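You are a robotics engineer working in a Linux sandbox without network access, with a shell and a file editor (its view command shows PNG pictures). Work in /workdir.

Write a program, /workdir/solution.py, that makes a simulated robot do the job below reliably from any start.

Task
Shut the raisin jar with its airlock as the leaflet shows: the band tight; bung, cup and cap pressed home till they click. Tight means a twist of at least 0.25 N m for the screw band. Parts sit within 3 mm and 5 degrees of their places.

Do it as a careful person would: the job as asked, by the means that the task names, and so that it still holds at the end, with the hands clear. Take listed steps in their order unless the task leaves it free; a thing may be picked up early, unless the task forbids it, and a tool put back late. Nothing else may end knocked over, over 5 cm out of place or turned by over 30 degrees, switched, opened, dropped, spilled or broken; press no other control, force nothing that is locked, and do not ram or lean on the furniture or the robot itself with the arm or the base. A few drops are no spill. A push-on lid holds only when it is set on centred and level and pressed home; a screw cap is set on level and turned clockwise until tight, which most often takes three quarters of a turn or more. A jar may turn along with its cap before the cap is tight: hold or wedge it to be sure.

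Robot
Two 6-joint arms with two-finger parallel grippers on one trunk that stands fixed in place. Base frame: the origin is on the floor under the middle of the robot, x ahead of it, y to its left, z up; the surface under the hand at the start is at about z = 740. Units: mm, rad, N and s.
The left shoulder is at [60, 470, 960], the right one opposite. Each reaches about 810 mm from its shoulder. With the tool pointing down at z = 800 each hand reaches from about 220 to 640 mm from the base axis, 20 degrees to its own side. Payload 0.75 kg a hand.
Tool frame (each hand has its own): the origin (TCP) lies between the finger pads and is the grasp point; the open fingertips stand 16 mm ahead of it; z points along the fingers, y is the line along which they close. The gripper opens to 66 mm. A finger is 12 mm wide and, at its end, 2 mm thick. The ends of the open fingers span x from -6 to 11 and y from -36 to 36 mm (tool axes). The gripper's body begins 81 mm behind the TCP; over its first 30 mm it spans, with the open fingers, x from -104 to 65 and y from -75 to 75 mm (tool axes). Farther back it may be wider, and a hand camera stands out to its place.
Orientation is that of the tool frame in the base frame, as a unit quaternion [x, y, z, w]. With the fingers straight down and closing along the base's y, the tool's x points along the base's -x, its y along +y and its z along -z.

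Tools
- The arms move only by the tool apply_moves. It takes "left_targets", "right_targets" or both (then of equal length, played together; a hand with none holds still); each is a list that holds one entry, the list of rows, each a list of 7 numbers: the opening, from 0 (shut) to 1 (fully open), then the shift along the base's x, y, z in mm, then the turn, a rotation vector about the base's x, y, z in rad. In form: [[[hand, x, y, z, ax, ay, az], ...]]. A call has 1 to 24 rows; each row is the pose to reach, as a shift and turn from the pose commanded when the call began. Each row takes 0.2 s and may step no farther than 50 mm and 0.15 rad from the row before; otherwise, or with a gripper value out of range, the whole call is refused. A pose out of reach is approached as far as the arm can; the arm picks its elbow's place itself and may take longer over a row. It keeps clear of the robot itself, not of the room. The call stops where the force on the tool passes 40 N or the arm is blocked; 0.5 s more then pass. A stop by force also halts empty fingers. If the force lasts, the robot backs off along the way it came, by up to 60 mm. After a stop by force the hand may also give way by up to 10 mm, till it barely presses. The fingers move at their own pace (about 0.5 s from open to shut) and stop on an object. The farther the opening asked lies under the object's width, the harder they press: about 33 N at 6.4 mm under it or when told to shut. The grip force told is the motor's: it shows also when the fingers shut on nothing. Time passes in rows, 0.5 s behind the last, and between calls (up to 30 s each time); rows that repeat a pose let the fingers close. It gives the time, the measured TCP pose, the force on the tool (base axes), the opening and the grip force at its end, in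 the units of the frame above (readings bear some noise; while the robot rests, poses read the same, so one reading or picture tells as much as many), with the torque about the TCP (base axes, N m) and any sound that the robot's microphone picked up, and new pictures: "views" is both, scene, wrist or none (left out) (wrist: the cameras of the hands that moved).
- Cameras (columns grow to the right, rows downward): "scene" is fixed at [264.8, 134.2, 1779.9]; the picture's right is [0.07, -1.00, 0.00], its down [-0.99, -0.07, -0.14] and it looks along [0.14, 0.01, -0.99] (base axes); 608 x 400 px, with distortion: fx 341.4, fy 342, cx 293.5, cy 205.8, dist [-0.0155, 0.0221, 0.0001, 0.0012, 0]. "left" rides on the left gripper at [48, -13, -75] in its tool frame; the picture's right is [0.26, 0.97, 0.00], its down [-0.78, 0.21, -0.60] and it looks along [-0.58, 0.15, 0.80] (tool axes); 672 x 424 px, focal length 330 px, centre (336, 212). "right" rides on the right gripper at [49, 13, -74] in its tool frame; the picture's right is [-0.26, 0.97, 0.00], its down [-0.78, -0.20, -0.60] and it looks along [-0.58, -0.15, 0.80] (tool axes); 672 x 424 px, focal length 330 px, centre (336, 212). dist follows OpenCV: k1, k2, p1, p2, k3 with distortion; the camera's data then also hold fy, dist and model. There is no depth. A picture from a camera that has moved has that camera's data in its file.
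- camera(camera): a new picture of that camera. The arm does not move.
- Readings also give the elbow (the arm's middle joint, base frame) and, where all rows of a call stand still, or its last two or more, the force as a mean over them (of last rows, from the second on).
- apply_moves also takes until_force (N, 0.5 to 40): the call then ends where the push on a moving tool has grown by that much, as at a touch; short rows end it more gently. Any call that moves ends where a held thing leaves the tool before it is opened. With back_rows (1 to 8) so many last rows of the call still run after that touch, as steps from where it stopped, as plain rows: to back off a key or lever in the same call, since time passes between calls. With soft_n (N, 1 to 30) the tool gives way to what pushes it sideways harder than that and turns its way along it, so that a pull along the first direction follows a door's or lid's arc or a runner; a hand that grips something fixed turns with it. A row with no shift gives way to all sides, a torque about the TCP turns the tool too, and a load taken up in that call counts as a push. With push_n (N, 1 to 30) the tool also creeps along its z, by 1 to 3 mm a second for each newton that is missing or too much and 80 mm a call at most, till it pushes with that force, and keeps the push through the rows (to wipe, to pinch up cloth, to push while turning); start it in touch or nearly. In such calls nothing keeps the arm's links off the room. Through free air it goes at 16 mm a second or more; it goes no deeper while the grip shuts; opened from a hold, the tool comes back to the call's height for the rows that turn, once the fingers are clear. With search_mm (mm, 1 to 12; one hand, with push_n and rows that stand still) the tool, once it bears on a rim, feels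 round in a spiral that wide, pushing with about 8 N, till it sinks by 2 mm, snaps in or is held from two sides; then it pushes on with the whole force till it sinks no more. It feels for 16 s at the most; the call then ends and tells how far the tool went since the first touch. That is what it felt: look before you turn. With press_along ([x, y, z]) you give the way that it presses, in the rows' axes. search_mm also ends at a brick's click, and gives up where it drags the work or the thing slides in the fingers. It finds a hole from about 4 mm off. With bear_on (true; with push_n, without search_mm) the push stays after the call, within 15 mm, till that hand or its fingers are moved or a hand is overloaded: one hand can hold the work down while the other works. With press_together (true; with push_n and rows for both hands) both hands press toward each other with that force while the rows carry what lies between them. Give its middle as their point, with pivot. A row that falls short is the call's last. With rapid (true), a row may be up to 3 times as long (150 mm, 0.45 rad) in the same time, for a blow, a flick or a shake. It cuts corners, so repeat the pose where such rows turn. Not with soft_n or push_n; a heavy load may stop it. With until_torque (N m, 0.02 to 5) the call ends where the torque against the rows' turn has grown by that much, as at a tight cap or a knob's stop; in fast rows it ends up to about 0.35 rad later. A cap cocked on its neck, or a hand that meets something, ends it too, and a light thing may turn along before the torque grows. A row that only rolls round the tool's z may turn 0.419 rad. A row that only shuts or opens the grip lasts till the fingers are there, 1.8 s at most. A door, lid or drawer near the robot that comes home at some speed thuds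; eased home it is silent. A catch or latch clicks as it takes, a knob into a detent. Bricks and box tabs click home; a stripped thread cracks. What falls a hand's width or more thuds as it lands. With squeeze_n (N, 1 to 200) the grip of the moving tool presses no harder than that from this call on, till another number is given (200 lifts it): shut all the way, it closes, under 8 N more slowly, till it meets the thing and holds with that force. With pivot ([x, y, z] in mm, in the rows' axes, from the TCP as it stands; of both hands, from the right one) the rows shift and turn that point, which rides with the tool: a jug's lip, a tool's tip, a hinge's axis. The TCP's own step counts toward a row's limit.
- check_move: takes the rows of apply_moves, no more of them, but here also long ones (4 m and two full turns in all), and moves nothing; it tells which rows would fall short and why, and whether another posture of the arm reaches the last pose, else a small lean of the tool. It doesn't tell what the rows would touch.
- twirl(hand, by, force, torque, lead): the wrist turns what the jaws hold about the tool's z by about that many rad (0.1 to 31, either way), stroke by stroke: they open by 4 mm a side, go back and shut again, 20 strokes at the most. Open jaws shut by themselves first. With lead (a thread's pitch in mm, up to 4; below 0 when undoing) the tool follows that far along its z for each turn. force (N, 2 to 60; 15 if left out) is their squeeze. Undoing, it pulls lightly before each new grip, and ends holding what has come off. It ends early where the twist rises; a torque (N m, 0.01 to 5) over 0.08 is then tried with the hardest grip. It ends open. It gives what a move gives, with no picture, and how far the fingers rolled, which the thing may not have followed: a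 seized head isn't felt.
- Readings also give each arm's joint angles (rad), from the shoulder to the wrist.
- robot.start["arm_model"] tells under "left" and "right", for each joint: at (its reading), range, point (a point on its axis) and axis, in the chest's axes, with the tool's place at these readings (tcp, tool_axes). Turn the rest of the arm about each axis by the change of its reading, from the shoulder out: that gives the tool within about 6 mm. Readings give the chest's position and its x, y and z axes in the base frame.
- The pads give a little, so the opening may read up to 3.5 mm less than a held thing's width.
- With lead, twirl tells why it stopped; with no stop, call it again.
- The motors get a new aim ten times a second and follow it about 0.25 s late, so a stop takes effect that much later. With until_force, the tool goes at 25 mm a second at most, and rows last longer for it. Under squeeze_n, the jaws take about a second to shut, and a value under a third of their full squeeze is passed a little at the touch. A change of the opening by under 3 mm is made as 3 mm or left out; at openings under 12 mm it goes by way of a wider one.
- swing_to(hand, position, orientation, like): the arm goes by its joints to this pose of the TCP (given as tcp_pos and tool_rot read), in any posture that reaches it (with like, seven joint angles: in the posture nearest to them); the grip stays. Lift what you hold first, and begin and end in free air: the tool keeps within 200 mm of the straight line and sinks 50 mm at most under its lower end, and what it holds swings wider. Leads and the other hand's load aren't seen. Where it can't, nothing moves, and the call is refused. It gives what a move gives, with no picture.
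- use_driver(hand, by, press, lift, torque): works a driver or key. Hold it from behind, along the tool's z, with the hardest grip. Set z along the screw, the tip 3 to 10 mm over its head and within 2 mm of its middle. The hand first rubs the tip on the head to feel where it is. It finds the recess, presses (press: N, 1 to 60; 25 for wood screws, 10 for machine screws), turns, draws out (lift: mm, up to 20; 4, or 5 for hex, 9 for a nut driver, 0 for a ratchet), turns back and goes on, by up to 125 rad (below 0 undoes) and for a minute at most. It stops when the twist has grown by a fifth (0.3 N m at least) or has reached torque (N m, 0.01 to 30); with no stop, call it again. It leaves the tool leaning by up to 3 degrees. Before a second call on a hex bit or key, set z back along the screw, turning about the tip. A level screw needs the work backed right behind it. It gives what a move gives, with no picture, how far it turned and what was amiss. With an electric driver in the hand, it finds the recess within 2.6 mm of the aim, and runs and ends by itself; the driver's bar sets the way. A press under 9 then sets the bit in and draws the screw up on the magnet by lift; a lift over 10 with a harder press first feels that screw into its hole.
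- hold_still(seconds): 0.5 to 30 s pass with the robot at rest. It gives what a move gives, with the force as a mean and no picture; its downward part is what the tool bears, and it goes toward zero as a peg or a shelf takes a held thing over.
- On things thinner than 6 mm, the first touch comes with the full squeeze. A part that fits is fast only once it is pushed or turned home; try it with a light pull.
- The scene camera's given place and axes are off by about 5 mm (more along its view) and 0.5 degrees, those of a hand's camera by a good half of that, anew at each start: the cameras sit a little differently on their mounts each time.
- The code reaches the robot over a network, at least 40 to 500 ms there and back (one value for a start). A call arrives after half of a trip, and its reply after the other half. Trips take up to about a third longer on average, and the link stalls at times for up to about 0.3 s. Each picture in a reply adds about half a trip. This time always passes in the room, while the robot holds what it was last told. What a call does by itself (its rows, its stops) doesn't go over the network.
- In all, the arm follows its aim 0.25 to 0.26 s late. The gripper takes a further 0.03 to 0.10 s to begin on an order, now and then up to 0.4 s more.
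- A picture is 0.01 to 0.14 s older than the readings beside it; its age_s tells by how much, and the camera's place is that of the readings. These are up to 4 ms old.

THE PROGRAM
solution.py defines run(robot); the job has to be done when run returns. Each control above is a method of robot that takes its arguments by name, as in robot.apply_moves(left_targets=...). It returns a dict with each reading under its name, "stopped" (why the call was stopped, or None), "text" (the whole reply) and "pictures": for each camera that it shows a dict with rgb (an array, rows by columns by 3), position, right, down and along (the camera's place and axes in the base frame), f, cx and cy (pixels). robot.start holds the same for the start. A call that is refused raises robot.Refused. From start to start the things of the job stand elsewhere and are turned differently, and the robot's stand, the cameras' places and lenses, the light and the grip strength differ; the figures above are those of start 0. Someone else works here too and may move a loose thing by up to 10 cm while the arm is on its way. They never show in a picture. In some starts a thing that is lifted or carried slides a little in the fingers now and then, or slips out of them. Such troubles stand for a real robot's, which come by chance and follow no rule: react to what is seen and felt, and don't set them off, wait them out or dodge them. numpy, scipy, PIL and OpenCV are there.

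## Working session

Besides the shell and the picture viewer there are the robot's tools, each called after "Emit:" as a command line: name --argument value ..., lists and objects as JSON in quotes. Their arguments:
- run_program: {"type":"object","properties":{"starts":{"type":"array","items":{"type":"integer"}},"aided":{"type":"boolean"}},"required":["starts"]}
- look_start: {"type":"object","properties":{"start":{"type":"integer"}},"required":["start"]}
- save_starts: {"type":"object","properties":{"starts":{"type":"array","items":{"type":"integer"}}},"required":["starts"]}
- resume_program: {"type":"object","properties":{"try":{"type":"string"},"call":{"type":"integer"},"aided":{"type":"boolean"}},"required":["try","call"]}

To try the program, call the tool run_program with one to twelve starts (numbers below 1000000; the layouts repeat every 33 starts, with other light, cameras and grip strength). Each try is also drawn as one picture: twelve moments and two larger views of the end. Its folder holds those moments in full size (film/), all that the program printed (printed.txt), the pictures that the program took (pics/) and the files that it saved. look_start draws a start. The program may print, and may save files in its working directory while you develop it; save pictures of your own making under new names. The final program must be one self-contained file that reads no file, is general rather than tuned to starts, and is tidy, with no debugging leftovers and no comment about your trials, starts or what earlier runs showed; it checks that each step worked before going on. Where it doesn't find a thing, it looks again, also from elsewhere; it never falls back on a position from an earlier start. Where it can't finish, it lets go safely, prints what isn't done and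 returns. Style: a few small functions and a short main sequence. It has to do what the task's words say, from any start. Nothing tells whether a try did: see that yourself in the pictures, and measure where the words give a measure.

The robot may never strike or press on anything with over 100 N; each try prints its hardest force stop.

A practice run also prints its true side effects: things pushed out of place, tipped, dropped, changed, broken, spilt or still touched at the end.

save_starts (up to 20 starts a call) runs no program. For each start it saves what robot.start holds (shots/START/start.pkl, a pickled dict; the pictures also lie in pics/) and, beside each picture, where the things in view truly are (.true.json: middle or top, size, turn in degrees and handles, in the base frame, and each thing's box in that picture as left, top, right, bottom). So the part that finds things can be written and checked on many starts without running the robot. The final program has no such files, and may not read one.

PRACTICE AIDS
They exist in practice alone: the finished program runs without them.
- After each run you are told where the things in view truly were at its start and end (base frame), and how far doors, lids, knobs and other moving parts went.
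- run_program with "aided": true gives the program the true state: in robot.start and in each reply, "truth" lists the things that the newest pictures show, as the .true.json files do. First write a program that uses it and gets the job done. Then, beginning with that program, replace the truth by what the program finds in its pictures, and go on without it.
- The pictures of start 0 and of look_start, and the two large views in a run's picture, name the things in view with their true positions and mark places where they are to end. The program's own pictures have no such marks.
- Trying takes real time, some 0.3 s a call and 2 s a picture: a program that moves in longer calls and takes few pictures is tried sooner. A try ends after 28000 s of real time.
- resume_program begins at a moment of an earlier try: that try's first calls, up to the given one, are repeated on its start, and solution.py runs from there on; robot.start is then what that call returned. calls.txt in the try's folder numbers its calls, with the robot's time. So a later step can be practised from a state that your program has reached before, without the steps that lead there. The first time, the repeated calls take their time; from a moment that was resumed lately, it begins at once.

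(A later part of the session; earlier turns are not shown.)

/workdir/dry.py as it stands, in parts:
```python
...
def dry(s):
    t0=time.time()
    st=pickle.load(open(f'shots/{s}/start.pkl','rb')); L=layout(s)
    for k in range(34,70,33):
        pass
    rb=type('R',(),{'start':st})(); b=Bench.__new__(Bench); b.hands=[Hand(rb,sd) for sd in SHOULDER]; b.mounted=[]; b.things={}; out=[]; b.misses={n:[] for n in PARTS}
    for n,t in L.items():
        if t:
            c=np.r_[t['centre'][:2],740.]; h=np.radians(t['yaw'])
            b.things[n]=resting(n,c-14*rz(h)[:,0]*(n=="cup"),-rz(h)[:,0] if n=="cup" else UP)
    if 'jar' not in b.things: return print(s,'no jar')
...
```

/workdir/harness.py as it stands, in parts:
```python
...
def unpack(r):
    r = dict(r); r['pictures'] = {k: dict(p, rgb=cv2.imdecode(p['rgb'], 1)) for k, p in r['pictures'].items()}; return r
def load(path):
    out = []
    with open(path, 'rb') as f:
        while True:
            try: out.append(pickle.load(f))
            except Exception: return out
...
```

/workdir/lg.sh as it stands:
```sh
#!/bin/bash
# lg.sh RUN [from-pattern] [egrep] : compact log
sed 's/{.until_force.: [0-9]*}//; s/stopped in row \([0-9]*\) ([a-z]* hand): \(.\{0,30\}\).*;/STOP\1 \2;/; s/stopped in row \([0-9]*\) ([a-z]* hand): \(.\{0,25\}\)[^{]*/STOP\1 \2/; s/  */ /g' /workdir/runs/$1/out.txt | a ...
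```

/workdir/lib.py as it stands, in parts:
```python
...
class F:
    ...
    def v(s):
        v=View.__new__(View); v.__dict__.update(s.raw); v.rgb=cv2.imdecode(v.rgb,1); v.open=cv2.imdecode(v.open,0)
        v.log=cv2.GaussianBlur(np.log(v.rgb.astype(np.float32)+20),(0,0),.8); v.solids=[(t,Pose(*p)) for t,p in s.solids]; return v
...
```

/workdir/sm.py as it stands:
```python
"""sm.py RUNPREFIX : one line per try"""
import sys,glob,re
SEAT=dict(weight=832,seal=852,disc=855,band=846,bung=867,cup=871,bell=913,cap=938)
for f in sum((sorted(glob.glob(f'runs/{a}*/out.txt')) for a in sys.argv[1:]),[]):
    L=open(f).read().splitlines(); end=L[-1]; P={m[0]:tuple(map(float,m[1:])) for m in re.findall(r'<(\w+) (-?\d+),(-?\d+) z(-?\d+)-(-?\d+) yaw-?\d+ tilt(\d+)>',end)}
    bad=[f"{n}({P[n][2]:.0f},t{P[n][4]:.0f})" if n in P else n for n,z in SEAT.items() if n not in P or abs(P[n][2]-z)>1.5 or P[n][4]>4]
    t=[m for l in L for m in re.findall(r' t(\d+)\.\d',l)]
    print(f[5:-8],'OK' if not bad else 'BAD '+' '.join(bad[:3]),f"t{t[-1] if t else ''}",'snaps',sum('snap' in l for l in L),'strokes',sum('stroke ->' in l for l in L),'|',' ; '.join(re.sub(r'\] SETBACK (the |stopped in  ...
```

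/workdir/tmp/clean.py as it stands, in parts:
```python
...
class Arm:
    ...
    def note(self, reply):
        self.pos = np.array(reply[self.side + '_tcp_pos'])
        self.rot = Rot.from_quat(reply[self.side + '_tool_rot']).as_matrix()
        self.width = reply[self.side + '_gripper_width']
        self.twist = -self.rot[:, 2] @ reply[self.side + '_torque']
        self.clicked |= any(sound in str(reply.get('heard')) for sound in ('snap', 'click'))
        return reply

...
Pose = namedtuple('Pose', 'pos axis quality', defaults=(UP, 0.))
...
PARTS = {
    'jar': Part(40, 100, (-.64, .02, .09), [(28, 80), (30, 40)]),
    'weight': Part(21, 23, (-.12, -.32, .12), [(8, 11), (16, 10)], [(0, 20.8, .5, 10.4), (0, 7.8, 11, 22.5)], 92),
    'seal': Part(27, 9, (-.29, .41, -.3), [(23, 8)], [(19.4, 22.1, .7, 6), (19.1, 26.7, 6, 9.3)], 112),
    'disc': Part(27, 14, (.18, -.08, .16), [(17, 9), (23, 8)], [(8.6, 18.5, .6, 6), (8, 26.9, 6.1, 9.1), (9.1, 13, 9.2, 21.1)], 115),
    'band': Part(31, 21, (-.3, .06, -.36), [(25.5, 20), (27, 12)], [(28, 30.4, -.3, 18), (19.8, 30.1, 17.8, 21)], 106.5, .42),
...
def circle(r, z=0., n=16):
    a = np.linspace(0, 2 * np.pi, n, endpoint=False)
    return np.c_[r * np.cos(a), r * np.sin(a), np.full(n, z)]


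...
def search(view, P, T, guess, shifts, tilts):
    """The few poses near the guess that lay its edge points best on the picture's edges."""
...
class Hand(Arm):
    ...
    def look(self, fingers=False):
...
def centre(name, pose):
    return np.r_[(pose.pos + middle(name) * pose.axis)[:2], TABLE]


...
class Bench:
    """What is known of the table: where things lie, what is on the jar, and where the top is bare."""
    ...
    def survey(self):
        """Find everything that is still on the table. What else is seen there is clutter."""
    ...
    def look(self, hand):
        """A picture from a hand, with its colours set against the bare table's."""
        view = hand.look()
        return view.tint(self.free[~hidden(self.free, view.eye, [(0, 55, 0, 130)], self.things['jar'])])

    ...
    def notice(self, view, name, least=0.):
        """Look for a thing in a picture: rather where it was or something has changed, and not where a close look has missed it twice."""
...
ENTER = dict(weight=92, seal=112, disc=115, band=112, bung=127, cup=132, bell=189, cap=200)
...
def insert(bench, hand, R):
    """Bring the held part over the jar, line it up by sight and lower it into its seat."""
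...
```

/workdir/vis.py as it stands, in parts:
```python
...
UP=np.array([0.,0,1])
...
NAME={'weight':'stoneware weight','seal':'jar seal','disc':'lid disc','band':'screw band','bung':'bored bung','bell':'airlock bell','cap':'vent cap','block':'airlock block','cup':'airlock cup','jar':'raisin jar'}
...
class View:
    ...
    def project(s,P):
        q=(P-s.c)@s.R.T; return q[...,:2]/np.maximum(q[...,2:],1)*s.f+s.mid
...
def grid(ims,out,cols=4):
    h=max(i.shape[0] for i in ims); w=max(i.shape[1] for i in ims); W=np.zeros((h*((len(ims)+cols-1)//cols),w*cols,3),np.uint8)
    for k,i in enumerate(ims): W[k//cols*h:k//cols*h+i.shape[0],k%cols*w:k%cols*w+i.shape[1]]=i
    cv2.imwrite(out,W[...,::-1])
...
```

```bash
cd /workdir && python3 sm.py 035; W=220 ./lg.sh 035_start72 | tail -40
```

```text
035_start61 BAD cap(740,t0) t943 snaps 2 strokes 3 | 581 bell is not to be seen on the jar ; 614 bell is not to be seen on the jar ; 669 bell is not where it seemed to be ; 724 bell is not where it seemed to be ; 779 bell lies another way ; 830 bell cannot be reached ; 879 bell cannot be reached ; 928 bell cannot be reached
035_start64 OK t1334 snaps 3 strokes 5 | 45 (left hand): the held thing left the tool
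035_start67 OK t1376 snaps 4 strokes 4 | 
035_start72 BAD weight(740,t0) seal(740,t0) disc(740,t0) t snaps 0 strokes 0 | 29 jar cannot be brought into reach ; 54 jar cannot be brought into reach ; 79 jar cannot be brought into reach ; 104 jar cannot be brought into reach ; 129 jar cannot be brought into reach ; 154 jar cannot be brought into reach ; 179 jar cannot be brought into reach ; 204 jar cannot be brought into reach
035_start75 OK t1028 snaps 3 strokes 3 | 22 fingers met something by the weight
035_start84 OK t909 snaps 3 strokes 4 | 
035_start89 OK t1477 snaps 4 strokes 7 | 22 (right hand): the held thing left the tool ; 543 (right hand): the held thing left the tool
035_start92 OK t996 snaps 4 strokes 3 | 9 jar is not where it seemed to be
[29] SETBACK the jar cannot be brought into reach
[54] SETBACK the jar cannot be brought into reach
[79] SETBACK the jar cannot be brought into reach
[104] SETBACK the jar cannot be brought into reach
[129] SETBACK the jar cannot be brought into reach
[154] SETBACK the jar cannot be brought into reach
[179] SETBACK the jar cannot be brought into reach
[204] SETBACK the jar cannot be brought into reach
[204] END <weight 404,302 z740-763 yaw63 tilt0> <seal 485,245 z740-749 yaw-38 tilt0> <disc 601,131 z740-761 yaw-8 tilt0> <band 423,-131 z740-761 yaw96 tilt0> <bung 414,200 z740-759 yaw-176 tilt0> <bell 341,-88 z740-770 y
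```

```bash
cd /workdir && cat lg.sh; grep -n "SEE_SEATED\|SETBACK" runs/035_start61/out.txt; grep -A12 "SEE_SEATED bell" runs/035_start61/out.txt | cut -c1-200 | head -40
```

```text
#!/bin/bash
# lg.sh RUN [from-pattern] [egrep] : compact log
sed 's/{.until_force.: [0-9]*}//; s/stopped in row \([0-9]*\) ([a-z]* hand): \(.\{0,30\}\).*;/STOP\1 \2;/; s/stopped in row \([0-9]*\) ([a-z]* hand): \(.\{0,25\}\)[^{]*/STOP\1 \2/; s/  */ /g' /workdir/runs/$1/out.txt | awk "/${2:-.}/{f=1} f" | grep -E "${3:-PICK|BOTH|SETBACK|press -|stroke -|DOWN|SHUT|Trace|Error|END|site|SET_}" | cut -c1-${W:-170}
88:[118] SEE_SEATED weight
450:[575] SEE_SEATED bell
456:[581] SETBACK the bell is not to be seen on the jar
459:[608] SEE_SEATED bell
466:[614] SETBACK the bell is not to be seen on the jar
528:[669] SETBACK the bell is not where it seemed to be
590:[724] SETBACK the bell is not where it seemed to be
653:[779] SETBACK the bell lies another way
658:[830] SETBACK the bell cannot be reached
663:[879] SETBACK the bell cannot be reached
668:[928] SETBACK the bell cannot be reached
[575] SEE_SEATED bell
[580]   settle err [-0.4  0.9 -5.3] 0.6deg
[581]   fit jar r14 [656.7  96.2 875.4] d [ 7.5  9.  11.7] ax [-0.8  2.3] q0.17 <jar 332,62 z740-858 yaw178 tilt0>
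[581]   fit jar r22 [684.7  92.1 877.6] d [35.5  4.9 13.8] ax [-1.7  3.9] q0.15 <jar 332,62 z740-858 yaw178 tilt0>
[581]   fit bell r2 [656.8  98.8 931.4] d [0.9 0.5 1. ] ax [-0.8  2.2] q0.07 <bell 331,63 z913-943 yaw-4 tilt0>
[581]   fit bell r5 [657.5 104.2 931.6] d [1.5 5.9 1.2] ax [-0.4  4.9] q0.15 <bell 331,63 z913-943 yaw-4 tilt0>
[581] SETBACK the bell is not to be seen on the jar
[584] survey jar:0.22(18) cap:0.91(18) block:0.64(20) <jar 332,62 z740-858 yaw178 tilt0> <cup 332,62 z871-947 yaw165 tilt0> <bell 331,63 z913-943 yaw-4 tilt0>
[584] LOOK_AROUND jar
[608] SEE_SEATED bell
[613]   settle err [0.7 0.6 1.6] 0.3deg
[614]   fit jar r14 [652.1  82.5 871.7] d [ 2.9 -4.4  8. ] ax [-0.9  2.1] q0.14 <jar 332,62 z740-858 yaw178 tilt0>
[614]   fit jar r22 [666.2  95.5 887.7] d [16.9  8.5 24. ] ax [0.1 0.9] q0.16 <jar 332,62 z740-858 yaw178 tilt0>
[614]   fit bell r2 [651.4  84.8 926.8] d [0.2 0.3 0.2] ax [-0.9  2. ] q0.08 <bell 331,63 z913-943 yaw-4 tilt0>
[614]   fit bell r5 [654.4  90.1 928.9] d [3.2 5.6 2.2] ax [-0.6  2. ] q0.20 <bell 331,63 z913-943 yaw-4 tilt0>
[614]   shows bell False [0.1899999976158142, 0.029999999329447746, 0.019999999552965164] like0.02
[614] SETBACK the bell is not to be seen on the jar
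[617] survey jar:0.22(18) bell:0.04(260) cap:0.89(19) block:0.64(20) <jar 332,62 z740-858 yaw178 tilt0> <bung 332,62 z867-886 yaw-177 tilt0> <cup 332,62 z871-947 yaw165 tilt0>
[617] LOOK_AROUND jar
[641] LOOK_AROUND bell
[665] SET_ASIDE bell
[665] PICK bell 24 left q [-0.57, 0.74, 1.6, 0.0, 0.8, -0.31] tilt 0 yz 0 skew 0
```

```bash
cd /workdir && grep -n "survey\|LOOK_AR" runs/035_start61/out.txt | cut -c1-200 | head -30; grep "survey\|LOOK_AR" runs/035_start72/out.txt | cut -c1-200 | head -4; cat tmp/cr.py; cat pic.py
```

```text
3:[5] survey jar:0.41(19) weight:0.67(21) seal:0.89(19) disc:0.80(21) band:0.42(22) bung:0.73(21) cup:0.69(30) bell:0.57(23) cap:0.88(18) block:0.62(20) <jar 466,-51 z740-858 yaw-153 tilt0>
38:[37] survey jar:0.41(22) weight:0.67(21) seal:0.92(19) disc:0.81(21) band:0.44(22) bung:0.72(21) cup:2.00(31) bell:0.57(23) cap:0.90(19) block:0.60(20) <jar 466,-51 z740-858 yaw-153 tilt0>
52:[60] survey jar:0.29(16) weight:0.26(15) seal:0.87(19) disc:0.84(21) band:0.45(22) bung:0.72(21) cup:2.00(31) bell:0.59(23) cap:0.91(19) block:0.67(20) <jar 337,55 z740-858 yaw-152 tilt0>
54:[61] survey jar:0.30(13) weight:0.22(17) seal:0.85(19) disc:0.85(21) band:0.43(22) bung:0.75(21) cup:2.00(31) bell:0.60(23) cap:0.93(19) block:0.65(20) <jar 337,55 z740-858 yaw-152 tilt0>
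55:[61] LOOK_AROUND weight
87:[118] survey jar:0.49(18) seal:0.81(19) disc:0.84(21) band:0.44(18) bung:0.75(21) cup:2.00(31) bell:0.61(23) cap:0.91(19) block:0.65(20) <jar 335,54 z740-858 yaw-155 tilt0> <weight 336,53 z832-855 
94:[127] survey jar:0.51(18) seal:0.87(19) disc:0.83(21) band:0.44(19) bung:0.72(21) cup:2.00(31) bell:0.58(23) cap:0.91(19) block:0.62(20) <jar 335,54 z740-858 yaw-155 tilt0> <weight 336,53 z832-855 
124:[160] survey jar:0.71(18) disc:0.84(21) band:0.44(22) bung:0.70(21) cup:2.00(31) bell:0.57(23) cap:0.92(19) block:0.64(20) <jar 335,54 z740-858 yaw-155 tilt0> <weight 336,53 z832-855 yaw-92 tilt0>
142:[192] survey jar:0.71(18) disc:0.87(21) band:0.45(22) bung:0.72(21) cup:2.00(31) bell:0.61(23) cap:0.90(19) block:0.65(20) <jar 335,55 z740-858 yaw-155 tilt0> <weight 335,54 z832-855 yaw-92 tilt0>
172:[222] survey jar:0.68(18) band:0.43(19) bung:0.72(21) cup:2.00(31) bell:0.58(23) cap:0.90(19) block:0.65(20) <jar 335,55 z740-858 yaw-155 tilt0> <seal 335,55 z852-861 yaw56 tilt0> <disc 335,55 z85
188:[250] survey jar:0.67(19) band:0.44(18) bung:0.71(21) cup:2.00(31) bell:0.59(23) cap:0.92(19) block:0.64(20) <jar 334,56 z740-858 yaw-155 tilt0> <seal 334,56 z852-861 yaw56 tilt0> <disc 334,57 z85
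227:[292] survey jar:0.35(18) bung:0.76(21) cup:2.00(31) bell:0.60(23) cap:0.91(19) block:0.65(20) <jar 335,56 z740-858 yaw-156 tilt0> <disc 335,56 z855-876 yaw40 tilt0> <band 335,56 z852-873 yaw-84 t
292:[366] survey jar:0.43(18) bung:0.74(21) cup:2.00(31) bell:0.58(23) cap:0.91(19) block:0.65(20) <jar 332,62 z740-858 yaw178 tilt0> <disc 332,62 z855-876 yaw13 tilt0> <band 332,62 z846-867 yaw64 til
326:[403] survey jar:0.31(16) cup:2.00(31) bell:0.59(23) cap:0.89(19) block:0.61(20) <jar 332,62 z740-858 yaw178 tilt0> <band 332,62 z846-867 yaw64 tilt0> <bung 332,62 z868-887 yaw-177 tilt0>
344:[427] survey jar:0.33(16) cup:2.00(31) bell:0.57(23) cap:0.91(19) block:0.64(20) <jar 332,62 z740-858 yaw178 tilt0> <band 332,62 z846-867 yaw64 tilt0> <bung 332,62 z867-886 yaw-177 tilt0>
379:[467] survey jar:0.33(19) bell:0.61(23) cap:0.90(19) block:0.64(20) <jar 332,62 z740-858 yaw178 tilt0> <bung 332,62 z867-886 yaw-177 tilt0> <cup 332,62 z872-948 yaw165 tilt0>
397:[490] survey jar:0.31(19) bell:0.57(23) cap:0.91(19) block:0.65(20) <jar 332,62 z740-858 yaw178 tilt0> <bung 332,62 z867-886 yaw-177 tilt0> <cup 332,62 z871-947 yaw165 tilt0>
414:[517] survey jar:0.33(19) bell:2.00(11) cap:0.91(19) block:0.67(20) <jar 332,62 z740-858 yaw178 tilt0> <bung 332,62 z867-886 yaw-177 tilt0> <cup 332,62 z871-947 yaw165 tilt0>
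448:[551] survey jar:0.22(18) cap:0.90(18) block:0.63(20) <jar 332,62 z740-858 yaw178 tilt0> <cup 332,62 z871-947 yaw165 tilt0> <bell 331,63 z913-943 yaw-4 tilt0>
449:[551] LOOK_AROUND jar
457:[584] survey jar:0.22(18) cap:0.91(18) block:0.64(20) <jar 332,62 z740-858 yaw178 tilt0> <cup 332,62 z871-947 yaw165 tilt0> <bell 331,63 z913-943 yaw-4 tilt0>
458:[584] LOOK_AROUND jar
467:[617] survey jar:0.22(18) bell:0.04(260) cap:0.89(19) block:0.64(20) <jar 332,62 z740-858 yaw178 tilt0> <bung 332,62 z867-886 yaw-177 tilt0> <cup 332,62 z871-947 yaw165 tilt0>
468:[617] LOOK_AROUND jar
469:[641] LOOK_AROUND bell
529:[672] survey jar:0.21(18) bell:0.10(257) cap:0.91(19) block:0.62(20) <jar 332,62 z740-858 yaw178 tilt0> <bung 332,62 z867-886 yaw-177 tilt0> <cup 332,62 z871-947 yaw165 tilt0>
530:[672] LOOK_AROUND jar
531:[696] LOOK_AROUND bell
591:[727] survey jar:0.22(18) bell:0.10(260) cap:0.88(19) block:0.65(20) <jar 332,62 z740-858 yaw178 tilt0> <bung 332,62 z867-886 yaw-177 tilt0> <cup 332,62 z871-947 yaw165 tilt0>
592:[727] LOOK_AROUND jar
[5] survey jar:0.15(26) weight:0.05(500) seal:0.03(303) disc:0.45(5) band:0.32(7) bung:0.43(167) cup:0.17(125) bell:0.47(7) cap:0.16(403) block:0.41(8) <jar 485,119 z740-858 yaw-158 tilt0>
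[5] LOOK_AROUND jar
[30] survey jar:0.18(21) weight:0.04(506) seal:0.03(303) disc:0.34(9) band:0.30(7) bung:0.42(166) cup:0.17(125) bell:0.43(6) cap:0.19(403) block:0.45(6) <jar 485,119 z740-858 yaw-158 tilt0>
[30] LOOK_AROUND jar
import sys; sys.path.insert(0,'.')
from lib import *
def bench_at(run,c):
    T=harness.load(f'runs/{run}/tape.pkl'); rb=type('R',(),{'start':harness.unpack(T[0][2]),'camera':lambda s,camera:harness.unpack(T[c][2])})(); b=Bench(rb); b.survey(); return b
if __name__=='__main__':
  ims=[]
  for run,c,name in (('034_start20',192,'bung'),('034_start17',385,'bung'),('034_start21',458,'bell'),('034_start21',622,'cap')):
    b=bench_at(run,c); f=max((f for f in fits(run) if f.name==name and c-45<f.call<c and f.pose.axis[2]<.9),key=lambda f:(f.call,f.pose.quality)); k=b.things[name]
    b.things[name]=p=resting(name,centre(name,k),f.pose.axis); at=centre(name,p)
    print(run,name,at,p.axis.round(2).tolist(),len(list(grasps(b,name))),'room',b.room(at[None],[name]),'clutter',np.linalg.norm(b.clutter-at,axis=1).min().round(), {n:round(np.linalg.norm(centre(n,q)-at)) for n,q in b.things.items() if np.linalg.norm(centre(n,q)-at)<110})
    for aw,g,R in tool_turns(name,p)[:2]:
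        for h in b.hands:
            t=grip_at(h,g,p,R); print('  ',h.side,t-at,reachable(h.side,t,R),round(clearance(h.side,t,R,g.opening,b.posts(name)),1),round(clearance(h.side,hover_at(h,g,p,R),R,g.opening,b.posts(name)),1),np.round(ik(h.side,t,R),2).tolist())
    v=b.first; im=cv2.resize(v.rgb,None,fx=3,fy=3,interpolation=cv2.INTER_CUBIC)
    for u in v.project(b.clutter)*3+1: cv2.circle(im,tuple(map(int,u)),1,(255,0,255),-1)
    u=(v.project(at)*3).astype(int); ims.append(im[max(u[1]-170,0):,max(u[0]-170,0):][:340,:340])
  grid(ims,'tmp/s.png',4)
"""pic.py RUN:call,call ... [cols scale] -> tmp/s.png"""
import sys,harness,cv2,numpy as np
from vis import grid
ims=[]; rest=[a for a in sys.argv[1:] if ':' not in a]; cols=int(rest[0]) if rest else 2; sc=float(rest[1]) if len(rest)>1 else .8
for a in sys.argv[1:]:
    if ':' in a:
        run,c=a.split(':'); T=harness.load(f'runs/{run}/tape.pkl')
        for i in map(int,c.split(',')):
            while not T[i][2]['pictures']: i+=1
            k,p=next(iter(harness.unpack(T[i][2])['pictures'].items())); im=cv2.resize(p['rgb'] if k=='scene' else p['rgb'][::-1,::-1],(int(672*sc),int(424*sc)),interpolation=cv2.INTER_AREA); cv2.putText(im,f'{run} {i}',(3,14),0,.5,(255,255,0)); ims.append(im)
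grid(ims,'tmp/s.png',cols); print('ok')
```

```bash
cd /workdir && python3 pic.py 035_start72:5,30 035_start61:5,551 2 1.0
```

```text
ok
```

View /workdir/tmp/s.png

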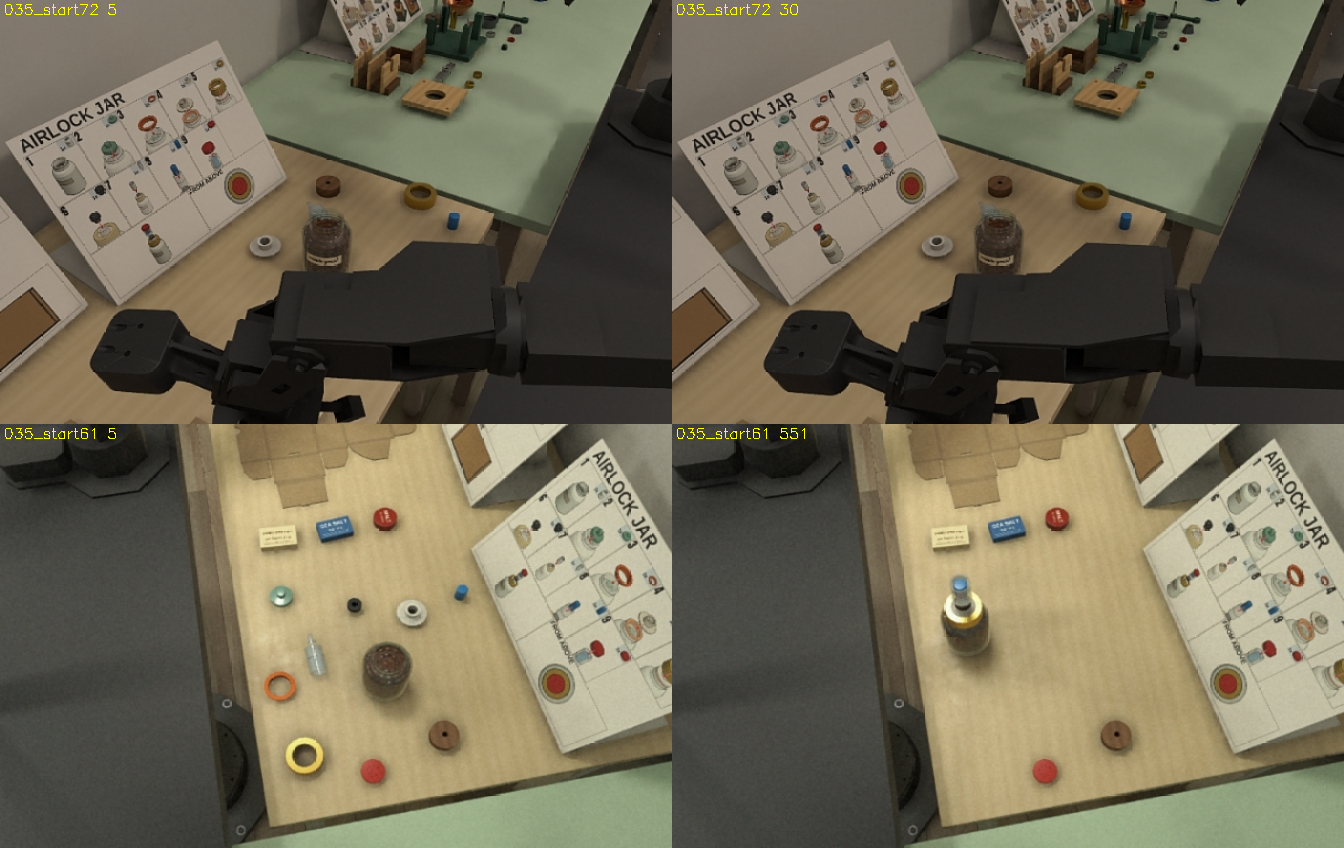

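```bash
cd /workdir && cat > tmp/cams.py <<'E'
import sys,glob,pickle,re,numpy as np
sys.path.insert(0,'.')
import harness
C={}
for d in glob.glob('shots/*/start.pkl'):
    s=int(d.split('/')[1]); p=pickle.load(open(d,'rb'))['pictures']['scene']; C[s]=p['position'],p['along'],p['f']
for d in sorted(glob.glob('runs/*/tape.pkl')):
    s=int(re.search(r'start(\d+)',d)[1])
    if s in C: continue
    try: p=pickle.load(open(d,'rb'))[2]['pictures']['scene']; C[s]=p['position'],p['along'],p['f']
    except Exception as e: pass
for s in sorted(C):
    p,a,f=C[s]; print(s,np.round(p).astype(int).tolist(),f'{np.degrees(np.arccos(-a[2])):.0f}',end=' | ')
E
python3 tmp/cams.py; du -sh runs shots; df -h . | tail -1
```

```text
0 [265, 134, 1780] 8 | 1 [219, 37, 1777] 9 | 2 [146, 306, 2065] 19 | 3 [26, -232, 2053] 20 | 4 [218, -19, 1790] 13 | 5 [172, -70, 1762] 13 | 6 [246, 268, 1764] 15 | 7 [276, 96, 1760] 12 | 8 [255, 94, 1721] 10 | 9 [156, -263, 1719] 15 | 10 [275, -134, 1729] 9 | 11 [10, -175, 2063] 24 | 12 [-112, -147, 2012] 23 | 13 [212, 202, 1742] 12 | 14 [130, 140, 1717] 19 | 15 [106, -66, 1710] 24 | 16 [-51, -293, 2024] 23 | 17 [239, 179, 1721] 20 | 18 [114, 72, 1738] 16 | 19 [378, 4, 1770] 6 | 20 [276, 29, 1733] 9 | 21 [200, -28, 1752] 8 | 22 [274, -229, 1735] 15 | 23 [222, -115, 1778] 13 | 24 [40, 5, 1724] 21 | 25 [94, -361, 2035] 23 | 26 [130, 157, 2121] 12 | 27 [247, 123, 1785] 9 | 28 [142, -204, 2102] 14 | 29 [342, 197, 1761] 11 | 30 [170, -182, 1742] 21 | 31 [292, 758, 1329] 58 | 32 [126, 82, 1738] 15 | 33 [72, 244, 2084] 16 | 34 [250, 126, 1784] 13 | 35 [305, 246, 1746] 14 | 37 [224, 158, 1791] 10 | 40 [318, -226, 1715] 24 | 41 [297, 92, 1729] 8 | 42 [161, -51, 1887] 12 | 43 [299, 148, 1691] 20 | 44 [215, -80, 1774] 18 | 45 [-26, 43, 2038] 20 | 46 [11, 98, 2072] 16 |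 47 [293, -56, 1769] 9 | 48 [323, -144, 1771] 5 | 49 [-23, 31, 1708] 22 | 50 [93, 94, 2072] 15 | 51 [-116, -31, 2031] 22 | 52 [326, -31, 1764] 9 | 53 [223, 87, 1720] 14 | 54 [20, -122, 1713] 19 | 55 [132, -328, 2048] 20 | 56 [291, 65, 1768] 12 | 57 [88, -131, 1733] 22 | 58 [1, 134, 2017] 21 | 59 [72, -104, 2093] 16 | 60 [137, 212, 1748] 17 | 61 [320, -367, 1717] 23 | 62 [241, 262, 1722] 18 | 63 [65, 91, 1714] 20 | 64 [317, 334, 1677] 23 | 65 [179, -3, 1768] 12 | 67 [294, 1, 1785] 7 | 72 [154, 708, 1474] 48 | 75 [105, -195, 1712] 17 | 84 [114, -12, 2103] 11 | 89 [95, -77, 1734] 19 | 92 [112, -106, 1733] 20 | 101 [306, 86, 1768] 10 | 130 [360, -187, 1671] 25 | 12G	runs
125M	shots
/dev/vda        252G   14G   68G  17% /
```

Emit:
save_starts --starts '[200,201,202,203,204,205,206,207,208,209,210,211,212,213,214,215,216,217,218,219]'

```text
shots/200: start.pkl, pics/000_scene.true.json, pics/000_right.true.json, pics/000_left.true.json
shots/201: start.pkl, pics/000_scene.true.json, pics/000_right.true.json, pics/000_left.true.json
shots/202: start.pkl, pics/000_scene.true.json, pics/000_right.true.json, pics/000_left.true.json
shots/203: start.pkl, pics/000_scene.true.json, pics/000_right.true.json, pics/000_left.true.json
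shots/204: start.pkl, pics/000_scene.true.json, pics/000_right.true.json, pics/000_left.true.json
shots/205: start.pkl, pics/000_scene.true.json, pics/000_right.true.json, pics/000_left.true.json
shots/206: start.pkl, pics/000_scene.true.json, pics/000_right.true.json, pics/000_left.true.json
shots/207: start.pkl, pics/000_scene.true.json, pics/000_right.true.json, pics/000_left.true.json
shots/208: start.pkl, pics/000_scene.true.json, pics/000_right.true.json, pics/000_left.true.json
shots/209: start.pkl, pics/000_scene.true.json, pics/000_right.true.json, pics/000_left.true.json
shots/210: start.pkl, pics/000_scene.true.json, pics/000_right.true.json, pics/000_left.true.json
shots/211: start.pkl, pics/000_scene.true.json, pics/000_right.true.json, pics/000_left.true.json
shots/212: start.pkl, pics/000_scene.true.json, pics/000_right.true.json, pics/000_left.true.json
shots/213: start.pkl, pics/000_scene.true.json, pics/000_right.true.json, pics/000_left.true.json
shots/214: start.pkl, pics/000_scene.true.json, pics/000_right.true.json, pics/000_left.true.json
shots/215: start.pkl, pics/000_scene.true.json, pics/000_right.true.json, pics/000_left.true.json
shots/216: start.pkl, pics/000_scene.true.json, pics/000_right.true.json, pics/000_left.true.json
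shots/217: start.pkl, pics/000_scene.true.json, pics/000_right.true.json, pics/000_left.true.json
shots/218: start.pkl, pics/000_scene.true.json, pics/000_right.true.json, pics/000_left.true.json
shots/219: start.pkl, pics/000_scene.true.json, pics/000_right.true.json, pics/000_left.true.json
```

Emit:
save_starts --starts '[220,221,222,223,224,225,226,227,228,229,230,231,232,233,234,235,236,237,238,239]'

```text
shots/220: start.pkl, pics/000_scene.true.json, pics/000_right.true.json, pics/000_left.true.json
shots/221: start.pkl, pics/000_scene.true.json, pics/000_right.true.json, pics/000_left.true.json
shots/222: start.pkl, pics/000_scene.true.json, pics/000_right.true.json, pics/000_left.true.json
shots/223: start.pkl, pics/000_scene.true.json, pics/000_right.true.json, pics/000_left.true.json
shots/224: start.pkl, pics/000_scene.true.json, pics/000_right.true.json, pics/000_left.true.json
shots/225: start.pkl, pics/000_scene.true.json, pics/000_right.true.json, pics/000_left.true.json
shots/226: start.pkl, pics/000_scene.true.json, pics/000_right.true.json, pics/000_left.true.json
shots/227: start.pkl, pics/000_scene.true.json, pics/000_right.true.json, pics/000_left.true.json
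shots/228: start.pkl, pics/000_scene.true.json, pics/000_right.true.json, pics/000_left.true.json
shots/229: start.pkl, pics/000_scene.true.json, pics/000_right.true.json, pics/000_left.true.json
shots/230: start.pkl, pics/000_scene.true.json, pics/000_right.true.json, pics/000_left.true.json
shots/231: start.pkl, pics/000_scene.true.json, pics/000_right.true.json, pics/000_left.true.json
shots/232: start.pkl, pics/000_scene.true.json, pics/000_right.true.json, pics/000_left.true.json
shots/233: start.pkl, pics/000_scene.true.json, pics/000_right.true.json, pics/000_left.true.json
shots/234: start.pkl, pics/000_scene.true.json, pics/000_right.true.json, pics/000_left.true.json
shots/235: start.pkl, pics/000_scene.true.json, pics/000_right.true.json, pics/000_left.true.json
shots/236: start.pkl, pics/000_scene.true.json, pics/000_right.true.json, pics/000_left.true.json
shots/237: start.pkl, pics/000_scene.true.json, pics/000_right.true.json, pics/000_left.true.json
shots/238: start.pkl, pics/000_scene.true.json, pics/000_right.true.json, pics/000_left.true.json
shots/239: start.pkl, pics/000_scene.true.json, pics/000_right.true.json, pics/000_left.true.json
```

Emit:
save_starts --starts '[240,241,242,243,244,245,246,247,248,249,250,251,252,253,254,255,256,257,258,259]'

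```text
shots/240: start.pkl, pics/000_scene.true.json, pics/000_right.true.json, pics/000_left.true.json
shots/241: start.pkl, pics/000_scene.true.json, pics/000_right.true.json, pics/000_left.true.json
shots/242: start.pkl, pics/000_scene.true.json, pics/000_right.true.json, pics/000_left.true.json
shots/243: start.pkl, pics/000_scene.true.json, pics/000_right.true.json, pics/000_left.true.json
shots/244: start.pkl, pics/000_scene.true.json, pics/000_right.true.json, pics/000_left.true.json
shots/245: start.pkl, pics/000_scene.true.json, pics/000_right.true.json, pics/000_left.true.json
shots/246: start.pkl, pics/000_scene.true.json, pics/000_right.true.json, pics/000_left.true.json
shots/247: start.pkl, pics/000_scene.true.json, pics/000_right.true.json, pics/000_left.true.json
shots/248: start.pkl, pics/000_scene.true.json, pics/000_right.true.json, pics/000_left.true.json
shots/249: start.pkl, pics/000_scene.true.json, pics/000_right.true.json, pics/000_left.true.json
shots/250: start.pkl, pics/000_scene.true.json, pics/000_right.true.json, pics/000_left.true.json
shots/251: start.pkl, pics/000_scene.true.json, pics/000_right.true.json, pics/000_left.true.json
shots/252: start.pkl, pics/000_scene.true.json, pics/000_right.true.json, pics/000_left.true.json
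shots/253: start.pkl, pics/000_scene.true.json, pics/000_right.true.json, pics/000_left.true.json
shots/254: start.pkl, pics/000_scene.true.json, pics/000_right.true.json, pics/000_left.true.json
shots/255: start.pkl, pics/000_scene.true.json, pics/000_right.true.json, pics/000_left.true.json
shots/256: start.pkl, pics/000_scene.true.json, pics/000_right.true.json, pics/000_left.true.json
shots/257: start.pkl, pics/000_scene.true.json, pics/000_right.true.json, pics/000_left.true.json
shots/258: start.pkl, pics/000_scene.true.json, pics/000_right.true.json, pics/000_left.true.json
shots/259: start.pkl, pics/000_scene.true.json, pics/000_right.true.json, pics/000_left.true.json
```

Emit:
save_starts --starts '[260,261,262,263,264,265,266,267,268,269,270,271,272,273,274,275,276,277,278,279]'

```text
shots/260: start.pkl, pics/000_scene.true.json, pics/000_right.true.json, pics/000_left.true.json
shots/261: start.pkl, pics/000_scene.true.json, pics/000_right.true.json, pics/000_left.true.json
shots/262: start.pkl, pics/000_scene.true.json, pics/000_right.true.json, pics/000_left.true.json
shots/263: start.pkl, pics/000_scene.true.json, pics/000_right.true.json, pics/000_left.true.json
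shots/264: start.pkl, pics/000_scene.true.json, pics/000_right.true.json, pics/000_left.true.json
shots/265: start.pkl, pics/000_scene.true.json, pics/000_right.true.json, pics/000_left.true.json
shots/266: start.pkl, pics/000_scene.true.json, pics/000_right.true.json, pics/000_left.true.json
shots/267: start.pkl, pics/000_scene.true.json, pics/000_right.true.json, pics/000_left.true.json
shots/268: start.pkl, pics/000_scene.true.json, pics/000_right.true.json, pics/000_left.true.json
shots/269: start.pkl, pics/000_scene.true.json, pics/000_right.true.json, pics/000_left.true.json
shots/270: start.pkl, pics/000_scene.true.json, pics/000_right.true.json, pics/000_left.true.json
shots/271: start.pkl, pics/000_scene.true.json, pics/000_right.true.json, pics/000_left.true.json
shots/272: start.pkl, pics/000_scene.true.json, pics/000_right.true.json, pics/000_left.true.json
shots/273: start.pkl, pics/000_scene.true.json, pics/000_right.true.json, pics/000_left.true.json
shots/274: start.pkl, pics/000_scene.true.json, pics/000_right.true.json, pics/000_left.true.json
shots/275: start.pkl, pics/000_scene.true.json, pics/000_right.true.json, pics/000_left.true.json
shots/276: start.pkl, pics/000_scene.true.json, pics/000_right.true.json, pics/000_left.true.json
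shots/277: start.pkl, pics/000_scene.true.json, pics/000_right.true.json, pics/000_left.true.json
shots/278: start.pkl, pics/000_scene.true.json, pics/000_right.true.json, pics/000_left.true.json
shots/279: start.pkl, pics/000_scene.true.json, pics/000_right.true.json, pics/000_left.true.json
```

Emit:
save_starts --starts '[280,281,282,283,284,285,286,287,288,289,290,291,292,293,294,295,296,297,298,72]'

```text
shots/280: start.pkl, pics/000_scene.true.json, pics/000_right.true.json, pics/000_left.true.json
shots/281: start.pkl, pics/000_scene.true.json, pics/000_right.true.json, pics/000_left.true.json
shots/282: start.pkl, pics/000_scene.true.json, pics/000_right.true.json, pics/000_left.true.json
shots/283: start.pkl, pics/000_scene.true.json, pics/000_right.true.json, pics/000_left.true.json
shots/284: start.pkl, pics/000_scene.true.json, pics/000_right.true.json, pics/000_left.true.json
shots/285: start.pkl, pics/000_scene.true.json, pics/000_right.true.json, pics/000_left.true.json
shots/286: start.pkl, pics/000_scene.true.json, pics/000_right.true.json, pics/000_left.true.json
shots/287: start.pkl, pics/000_scene.true.json, pics/000_right.true.json, pics/000_left.true.json
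shots/288: start.pkl, pics/000_scene.true.json, pics/000_right.true.json, pics/000_left.true.json
shots/289: start.pkl, pics/000_scene.true.json, pics/000_right.true.json, pics/000_left.true.json
shots/290: start.pkl, pics/000_scene.true.json, pics/000_right.true.json, pics/000_left.true.json
shots/291: start.pkl, pics/000_scene.true.json, pics/000_right.true.json, pics/000_left.true.json
shots/292: start.pkl, pics/000_scene.true.json, pics/000_right.true.json, pics/000_left.true.json
shots/293: start.pkl, pics/000_scene.true.json, pics/000_right.true.json, pics/000_left.true.json
shots/294: start.pkl, pics/000_scene.true.json, pics/000_right.true.json, pics/000_left.true.json
shots/295: start.pkl, pics/000_scene.true.json, pics/000_right.true.json, pics/000_left.true.json
shots/296: start.pkl, pics/000_scene.true.json, pics/000_right.true.json, pics/000_left.true.json
shots/297: start.pkl, pics/000_scene.true.json, pics/000_right.true.json, pics/000_left.true.json
shots/298: start.pkl, pics/000_scene.true.json, pics/000_right.true.json, pics/000_left.true.json
shots/72: start.pkl, pics/000_scene.true.json, pics/000_right.true.json, pics/000_left.true.json
```

```bash
cd /workdir && python3 tmp/cams.py | tr '|' '\n' | awk '$1>=200 && ($NF>25)' | tr '\n' '|'; echo;  python3 tmp/cams.py | tr '|' '\n' | wc -l
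```

```text
 202 [95, 781, 1353] 62 | 221 [167, -611, 1614] 38 | 239 [266, 714, 1328] 56 | 266 [319, 728, 1415] 52 | 273 [-154, 648, 1549] 53 |
170
```

```bash
cd /workdir && python3 - <<'E'
import pickle,cv2,numpy as np
from vis import grid
ims=[]
for s in (31,72,202,221,239,266,273):
    p=pickle.load(open(f'shots/{s}/start.pkl','rb'))['pictures']['scene']; im=p['rgb'].copy(); print(s,im.shape,p['f'],np.round(p['along'],2)); im=cv2.resize(im,(500,330)); cv2.putText(im,str(s),(3,14),0,.5,(255,255,0)); ims.append(im)
grid(ims,'tmp/s.png',3)
E
cat lib.py | head -40; cat sv.py
```

```text
31 (400, 608, 3) 535.9 [ 0.25 -0.81 -0.53]
72 (400, 608, 3) 535.9 [ 0.36 -0.64 -0.67]
202 (400, 608, 3) 535.9 [ 0.45 -0.76 -0.47]
221 (400, 608, 3) 535.9 [ 0.25  0.56 -0.79]
239 (400, 608, 3) 496.3 [ 0.19 -0.81 -0.55]
266 (400, 608, 3) 531.4 [ 0.17 -0.77 -0.62]
273 (400, 608, 3) 472.3 [ 0.58 -0.55 -0.6 ]
import pickle,os,harness,numpy as np,cv2
from vis import grid
exec(open('/workdir/tmp/clean.py').read())
np.set_printoptions(precision=1,suppress=True,linewidth=200)
class F:
    """one recorded fit"""
    def __init__(s,d,raw,run):
        s.__dict__.update(d); s.raw=raw; s.run=run; s.pose=Pose(*s.pose); s.guess=Pose(*s.guess); s.shape=Shape(*s.shape)
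    def v(s):
        v=View.__new__(View); v.__dict__.update(s.raw); v.rgb=cv2.imdecode(v.rgb,1); v.open=cv2.imdecode(v.open,0)
        v.log=cv2.GaussianBlur(np.log(v.rgb.astype(np.float32)+20),(0,0),.8); v.solids=[(t,Pose(*p)) for t,p in s.solids]; return v
def fits(run):
    out=[]; path=f'runs/{run}/fits.pkl'
    for d in harness.load(path if os.path.exists(path) else f'tmp/{run}.fits'):
        if d['view']: raw=d['view']
        out.append(F(d,raw,run))
    return out
def draw(v,Ps,sc=2):
    im=cv2.resize(v.rgb,None,fx=sc,fy=sc,interpolation=cv2.INTER_CUBIC)
    for k,Pt in enumerate(Ps):
        for q in (v.project(Pt)+.5)*sc-.5: cv2.circle(im,tuple(np.int32(q*16)),18,[(255,0,255),(0,255,255),(0,255,0)][k%3],-1,cv2.LINE_AA,4)
    return im
def crop(v,Ps,size=110,sc=3,label='',aspect=.7):
    im=draw(v,Ps,sc); c=np.clip(v.project(np.vstack(Ps)).mean(0),0,[671,423])*sc; c=c.astype(int); s=int(size*sc); w=int(s*aspect)
    im=cv2.copyMakeBorder(im,s,s,s,s,0)[c[1]:c[1]+2*s,c[0]+s-w:c[0]+s+w][::-1,::-1].copy(); cv2.putText(im,label,(3,14),0,.5,(255,255,0)); return im
"""survey scores on recorded scene pictures"""
import sys,glob
from lib import *
from vis import NAME
for f in sum((sorted(glob.glob(f'runs/{a}*/tape.pkl')) for a in sys.argv[1:]),[]):
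    T=harness.load(f); out=[]; last=None; lost={}; b=Bench.__new__(Bench); b.things={}; b.first=None; b.misses={n:[] for n in PARTS}
    for i,(n,k,r) in enumerate(T):
        if k.get('camera')=='scene':
            t={x['name']:x for x in r['truth']}; on=[n for n in ENTER if NAME[n] not in t or t[NAME[n]]['centre'][2]>825]
            if on==last: continue
            last=on; b.mounted=on; b.robot=type('R',(),{'camera':lambda s,camera:harness.unpack(r)})(); b.survey()
            out.append(f"{len(on)}:{b.things['jar'].quality:.2f}({np.linalg.norm(b.things['jar'].pos[:2]-t[NAME['jar']]['centre'][:2]):.0f})")
            if on:
                b.mounted=on[:-1]; keep=dict(b.things); b.things[on[-1]]=b.things['jar']; b.survey(); lost[on[-1]]=f"{b.things[on[-1]].quality:.2f}"; b.things=keep
    print(f[5:-9],*out,'| absent',*[f'{a}:{b}' for a,b in lost.items()],flush=True)
```

View /workdir/tmp/s.png

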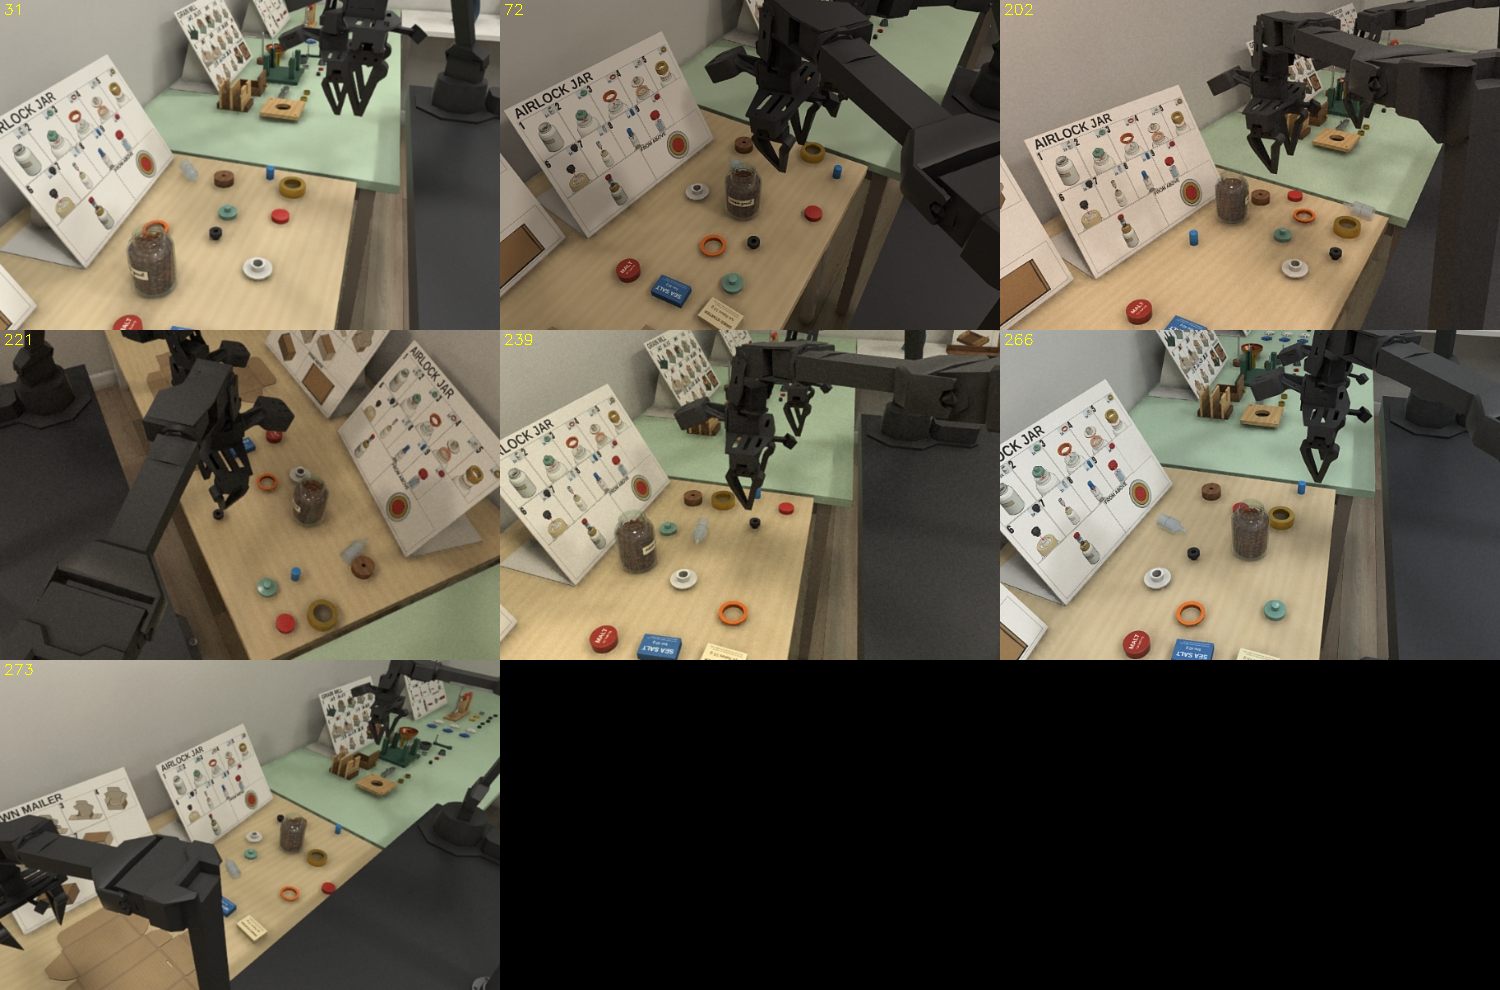

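```bash
cd /workdir && cat > tmp/la.py <<'E'
import sys; sys.path.insert(0,'.'); sys.path.insert(0,'tmp')
from lib import *
from vis import NAME
def state(run,c):
    T=harness.load(f'runs/{run}/tape.pkl'); rb=type('R',(),{'start':harness.unpack(T[0][2])})(); b=Bench(rb)
    tr={}
    for i in range(c+1):
        for t in T[i][2].get('truth') or []: tr[t['name']]=t
    first=next(i for i in range(c+1) if T[i][1].get('camera')=='scene')
    rb.camera=lambda camera: harness.unpack(T[first][2]); b.survey()
    b.mounted=[n for n in ENTER if NAME[n] not in tr or tr[NAME[n]]['centre'][2]>825]
    b.things['jar']=Pose(np.r_[tr[NAME['jar']]['centre'][:2],740])
    rb.camera=lambda camera: harness.unpack(T[c][2]); b.survey()
    return T,b,tr
if __name__=='__main__':
    run,c,names=sys.argv[1],int(sys.argv[2]),sys.argv[3].split(',')
    T,b,tr=state(run,c); ims=[]; print({n:(b.things[n].pos[:2].round().tolist(),round(b.things[n].quality,2)) for n in names})
    for i in range(c+1,c+26):
        if T[i][0]=='camera' and T[i][1]['camera']!='scene':
            h=b.hands[T[i][1]['camera']=='right']; h.note(T[i][2] if h.side+'_tcp_pos' in T[i][2] else T[i-1][2]); h.robot.camera=lambda camera: harness.unpack(T[i][2]); v=b.look(h); im=v.rgb.copy(); out=[]
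            for n in names:
                keep=b.things[n]; b.notice(v,n,0.); p=b.things[n]; b.things[n]=keep
                out.append(f"{n} {p.quality:.2f}({np.linalg.norm(centre(n,p)[:2]-tr[NAME[n]]['centre'][:2]):.0f})"); cv2.circle(im,tuple(map(int,v.project(p.pos+UP*PARTS[n].height))),12,(255,0,255),2)
            print(i,*out); ims.append(cv2.resize(im[::-1,::-1],None,fx=.55,fy=.55,interpolation=cv2.INTER_AREA))
    grid(ims,'tmp/s.png',4)
E
python3 tmp/la.py 035_start61 551 jar,cap
```

```text
{'jar': ([350.0, 60.0], np.float64(0.22)), 'cap': ([431.0, -210.0], np.float64(0.9))}
554 jar 0.28(14) cap 0.19(30)
556 jar 0.28(324) cap 0.07(493)
559 jar 0.28(18) cap 0.07(491)
561 jar 0.12(318) cap 0.18(48)
566 jar 0.10(8) cap 0.00(216)
568 jar 0.34(332) cap 0.97(8)
571 jar 0.06(456) cap 0.60(7)
573 jar 0.27(345) cap 0.57(4)
```

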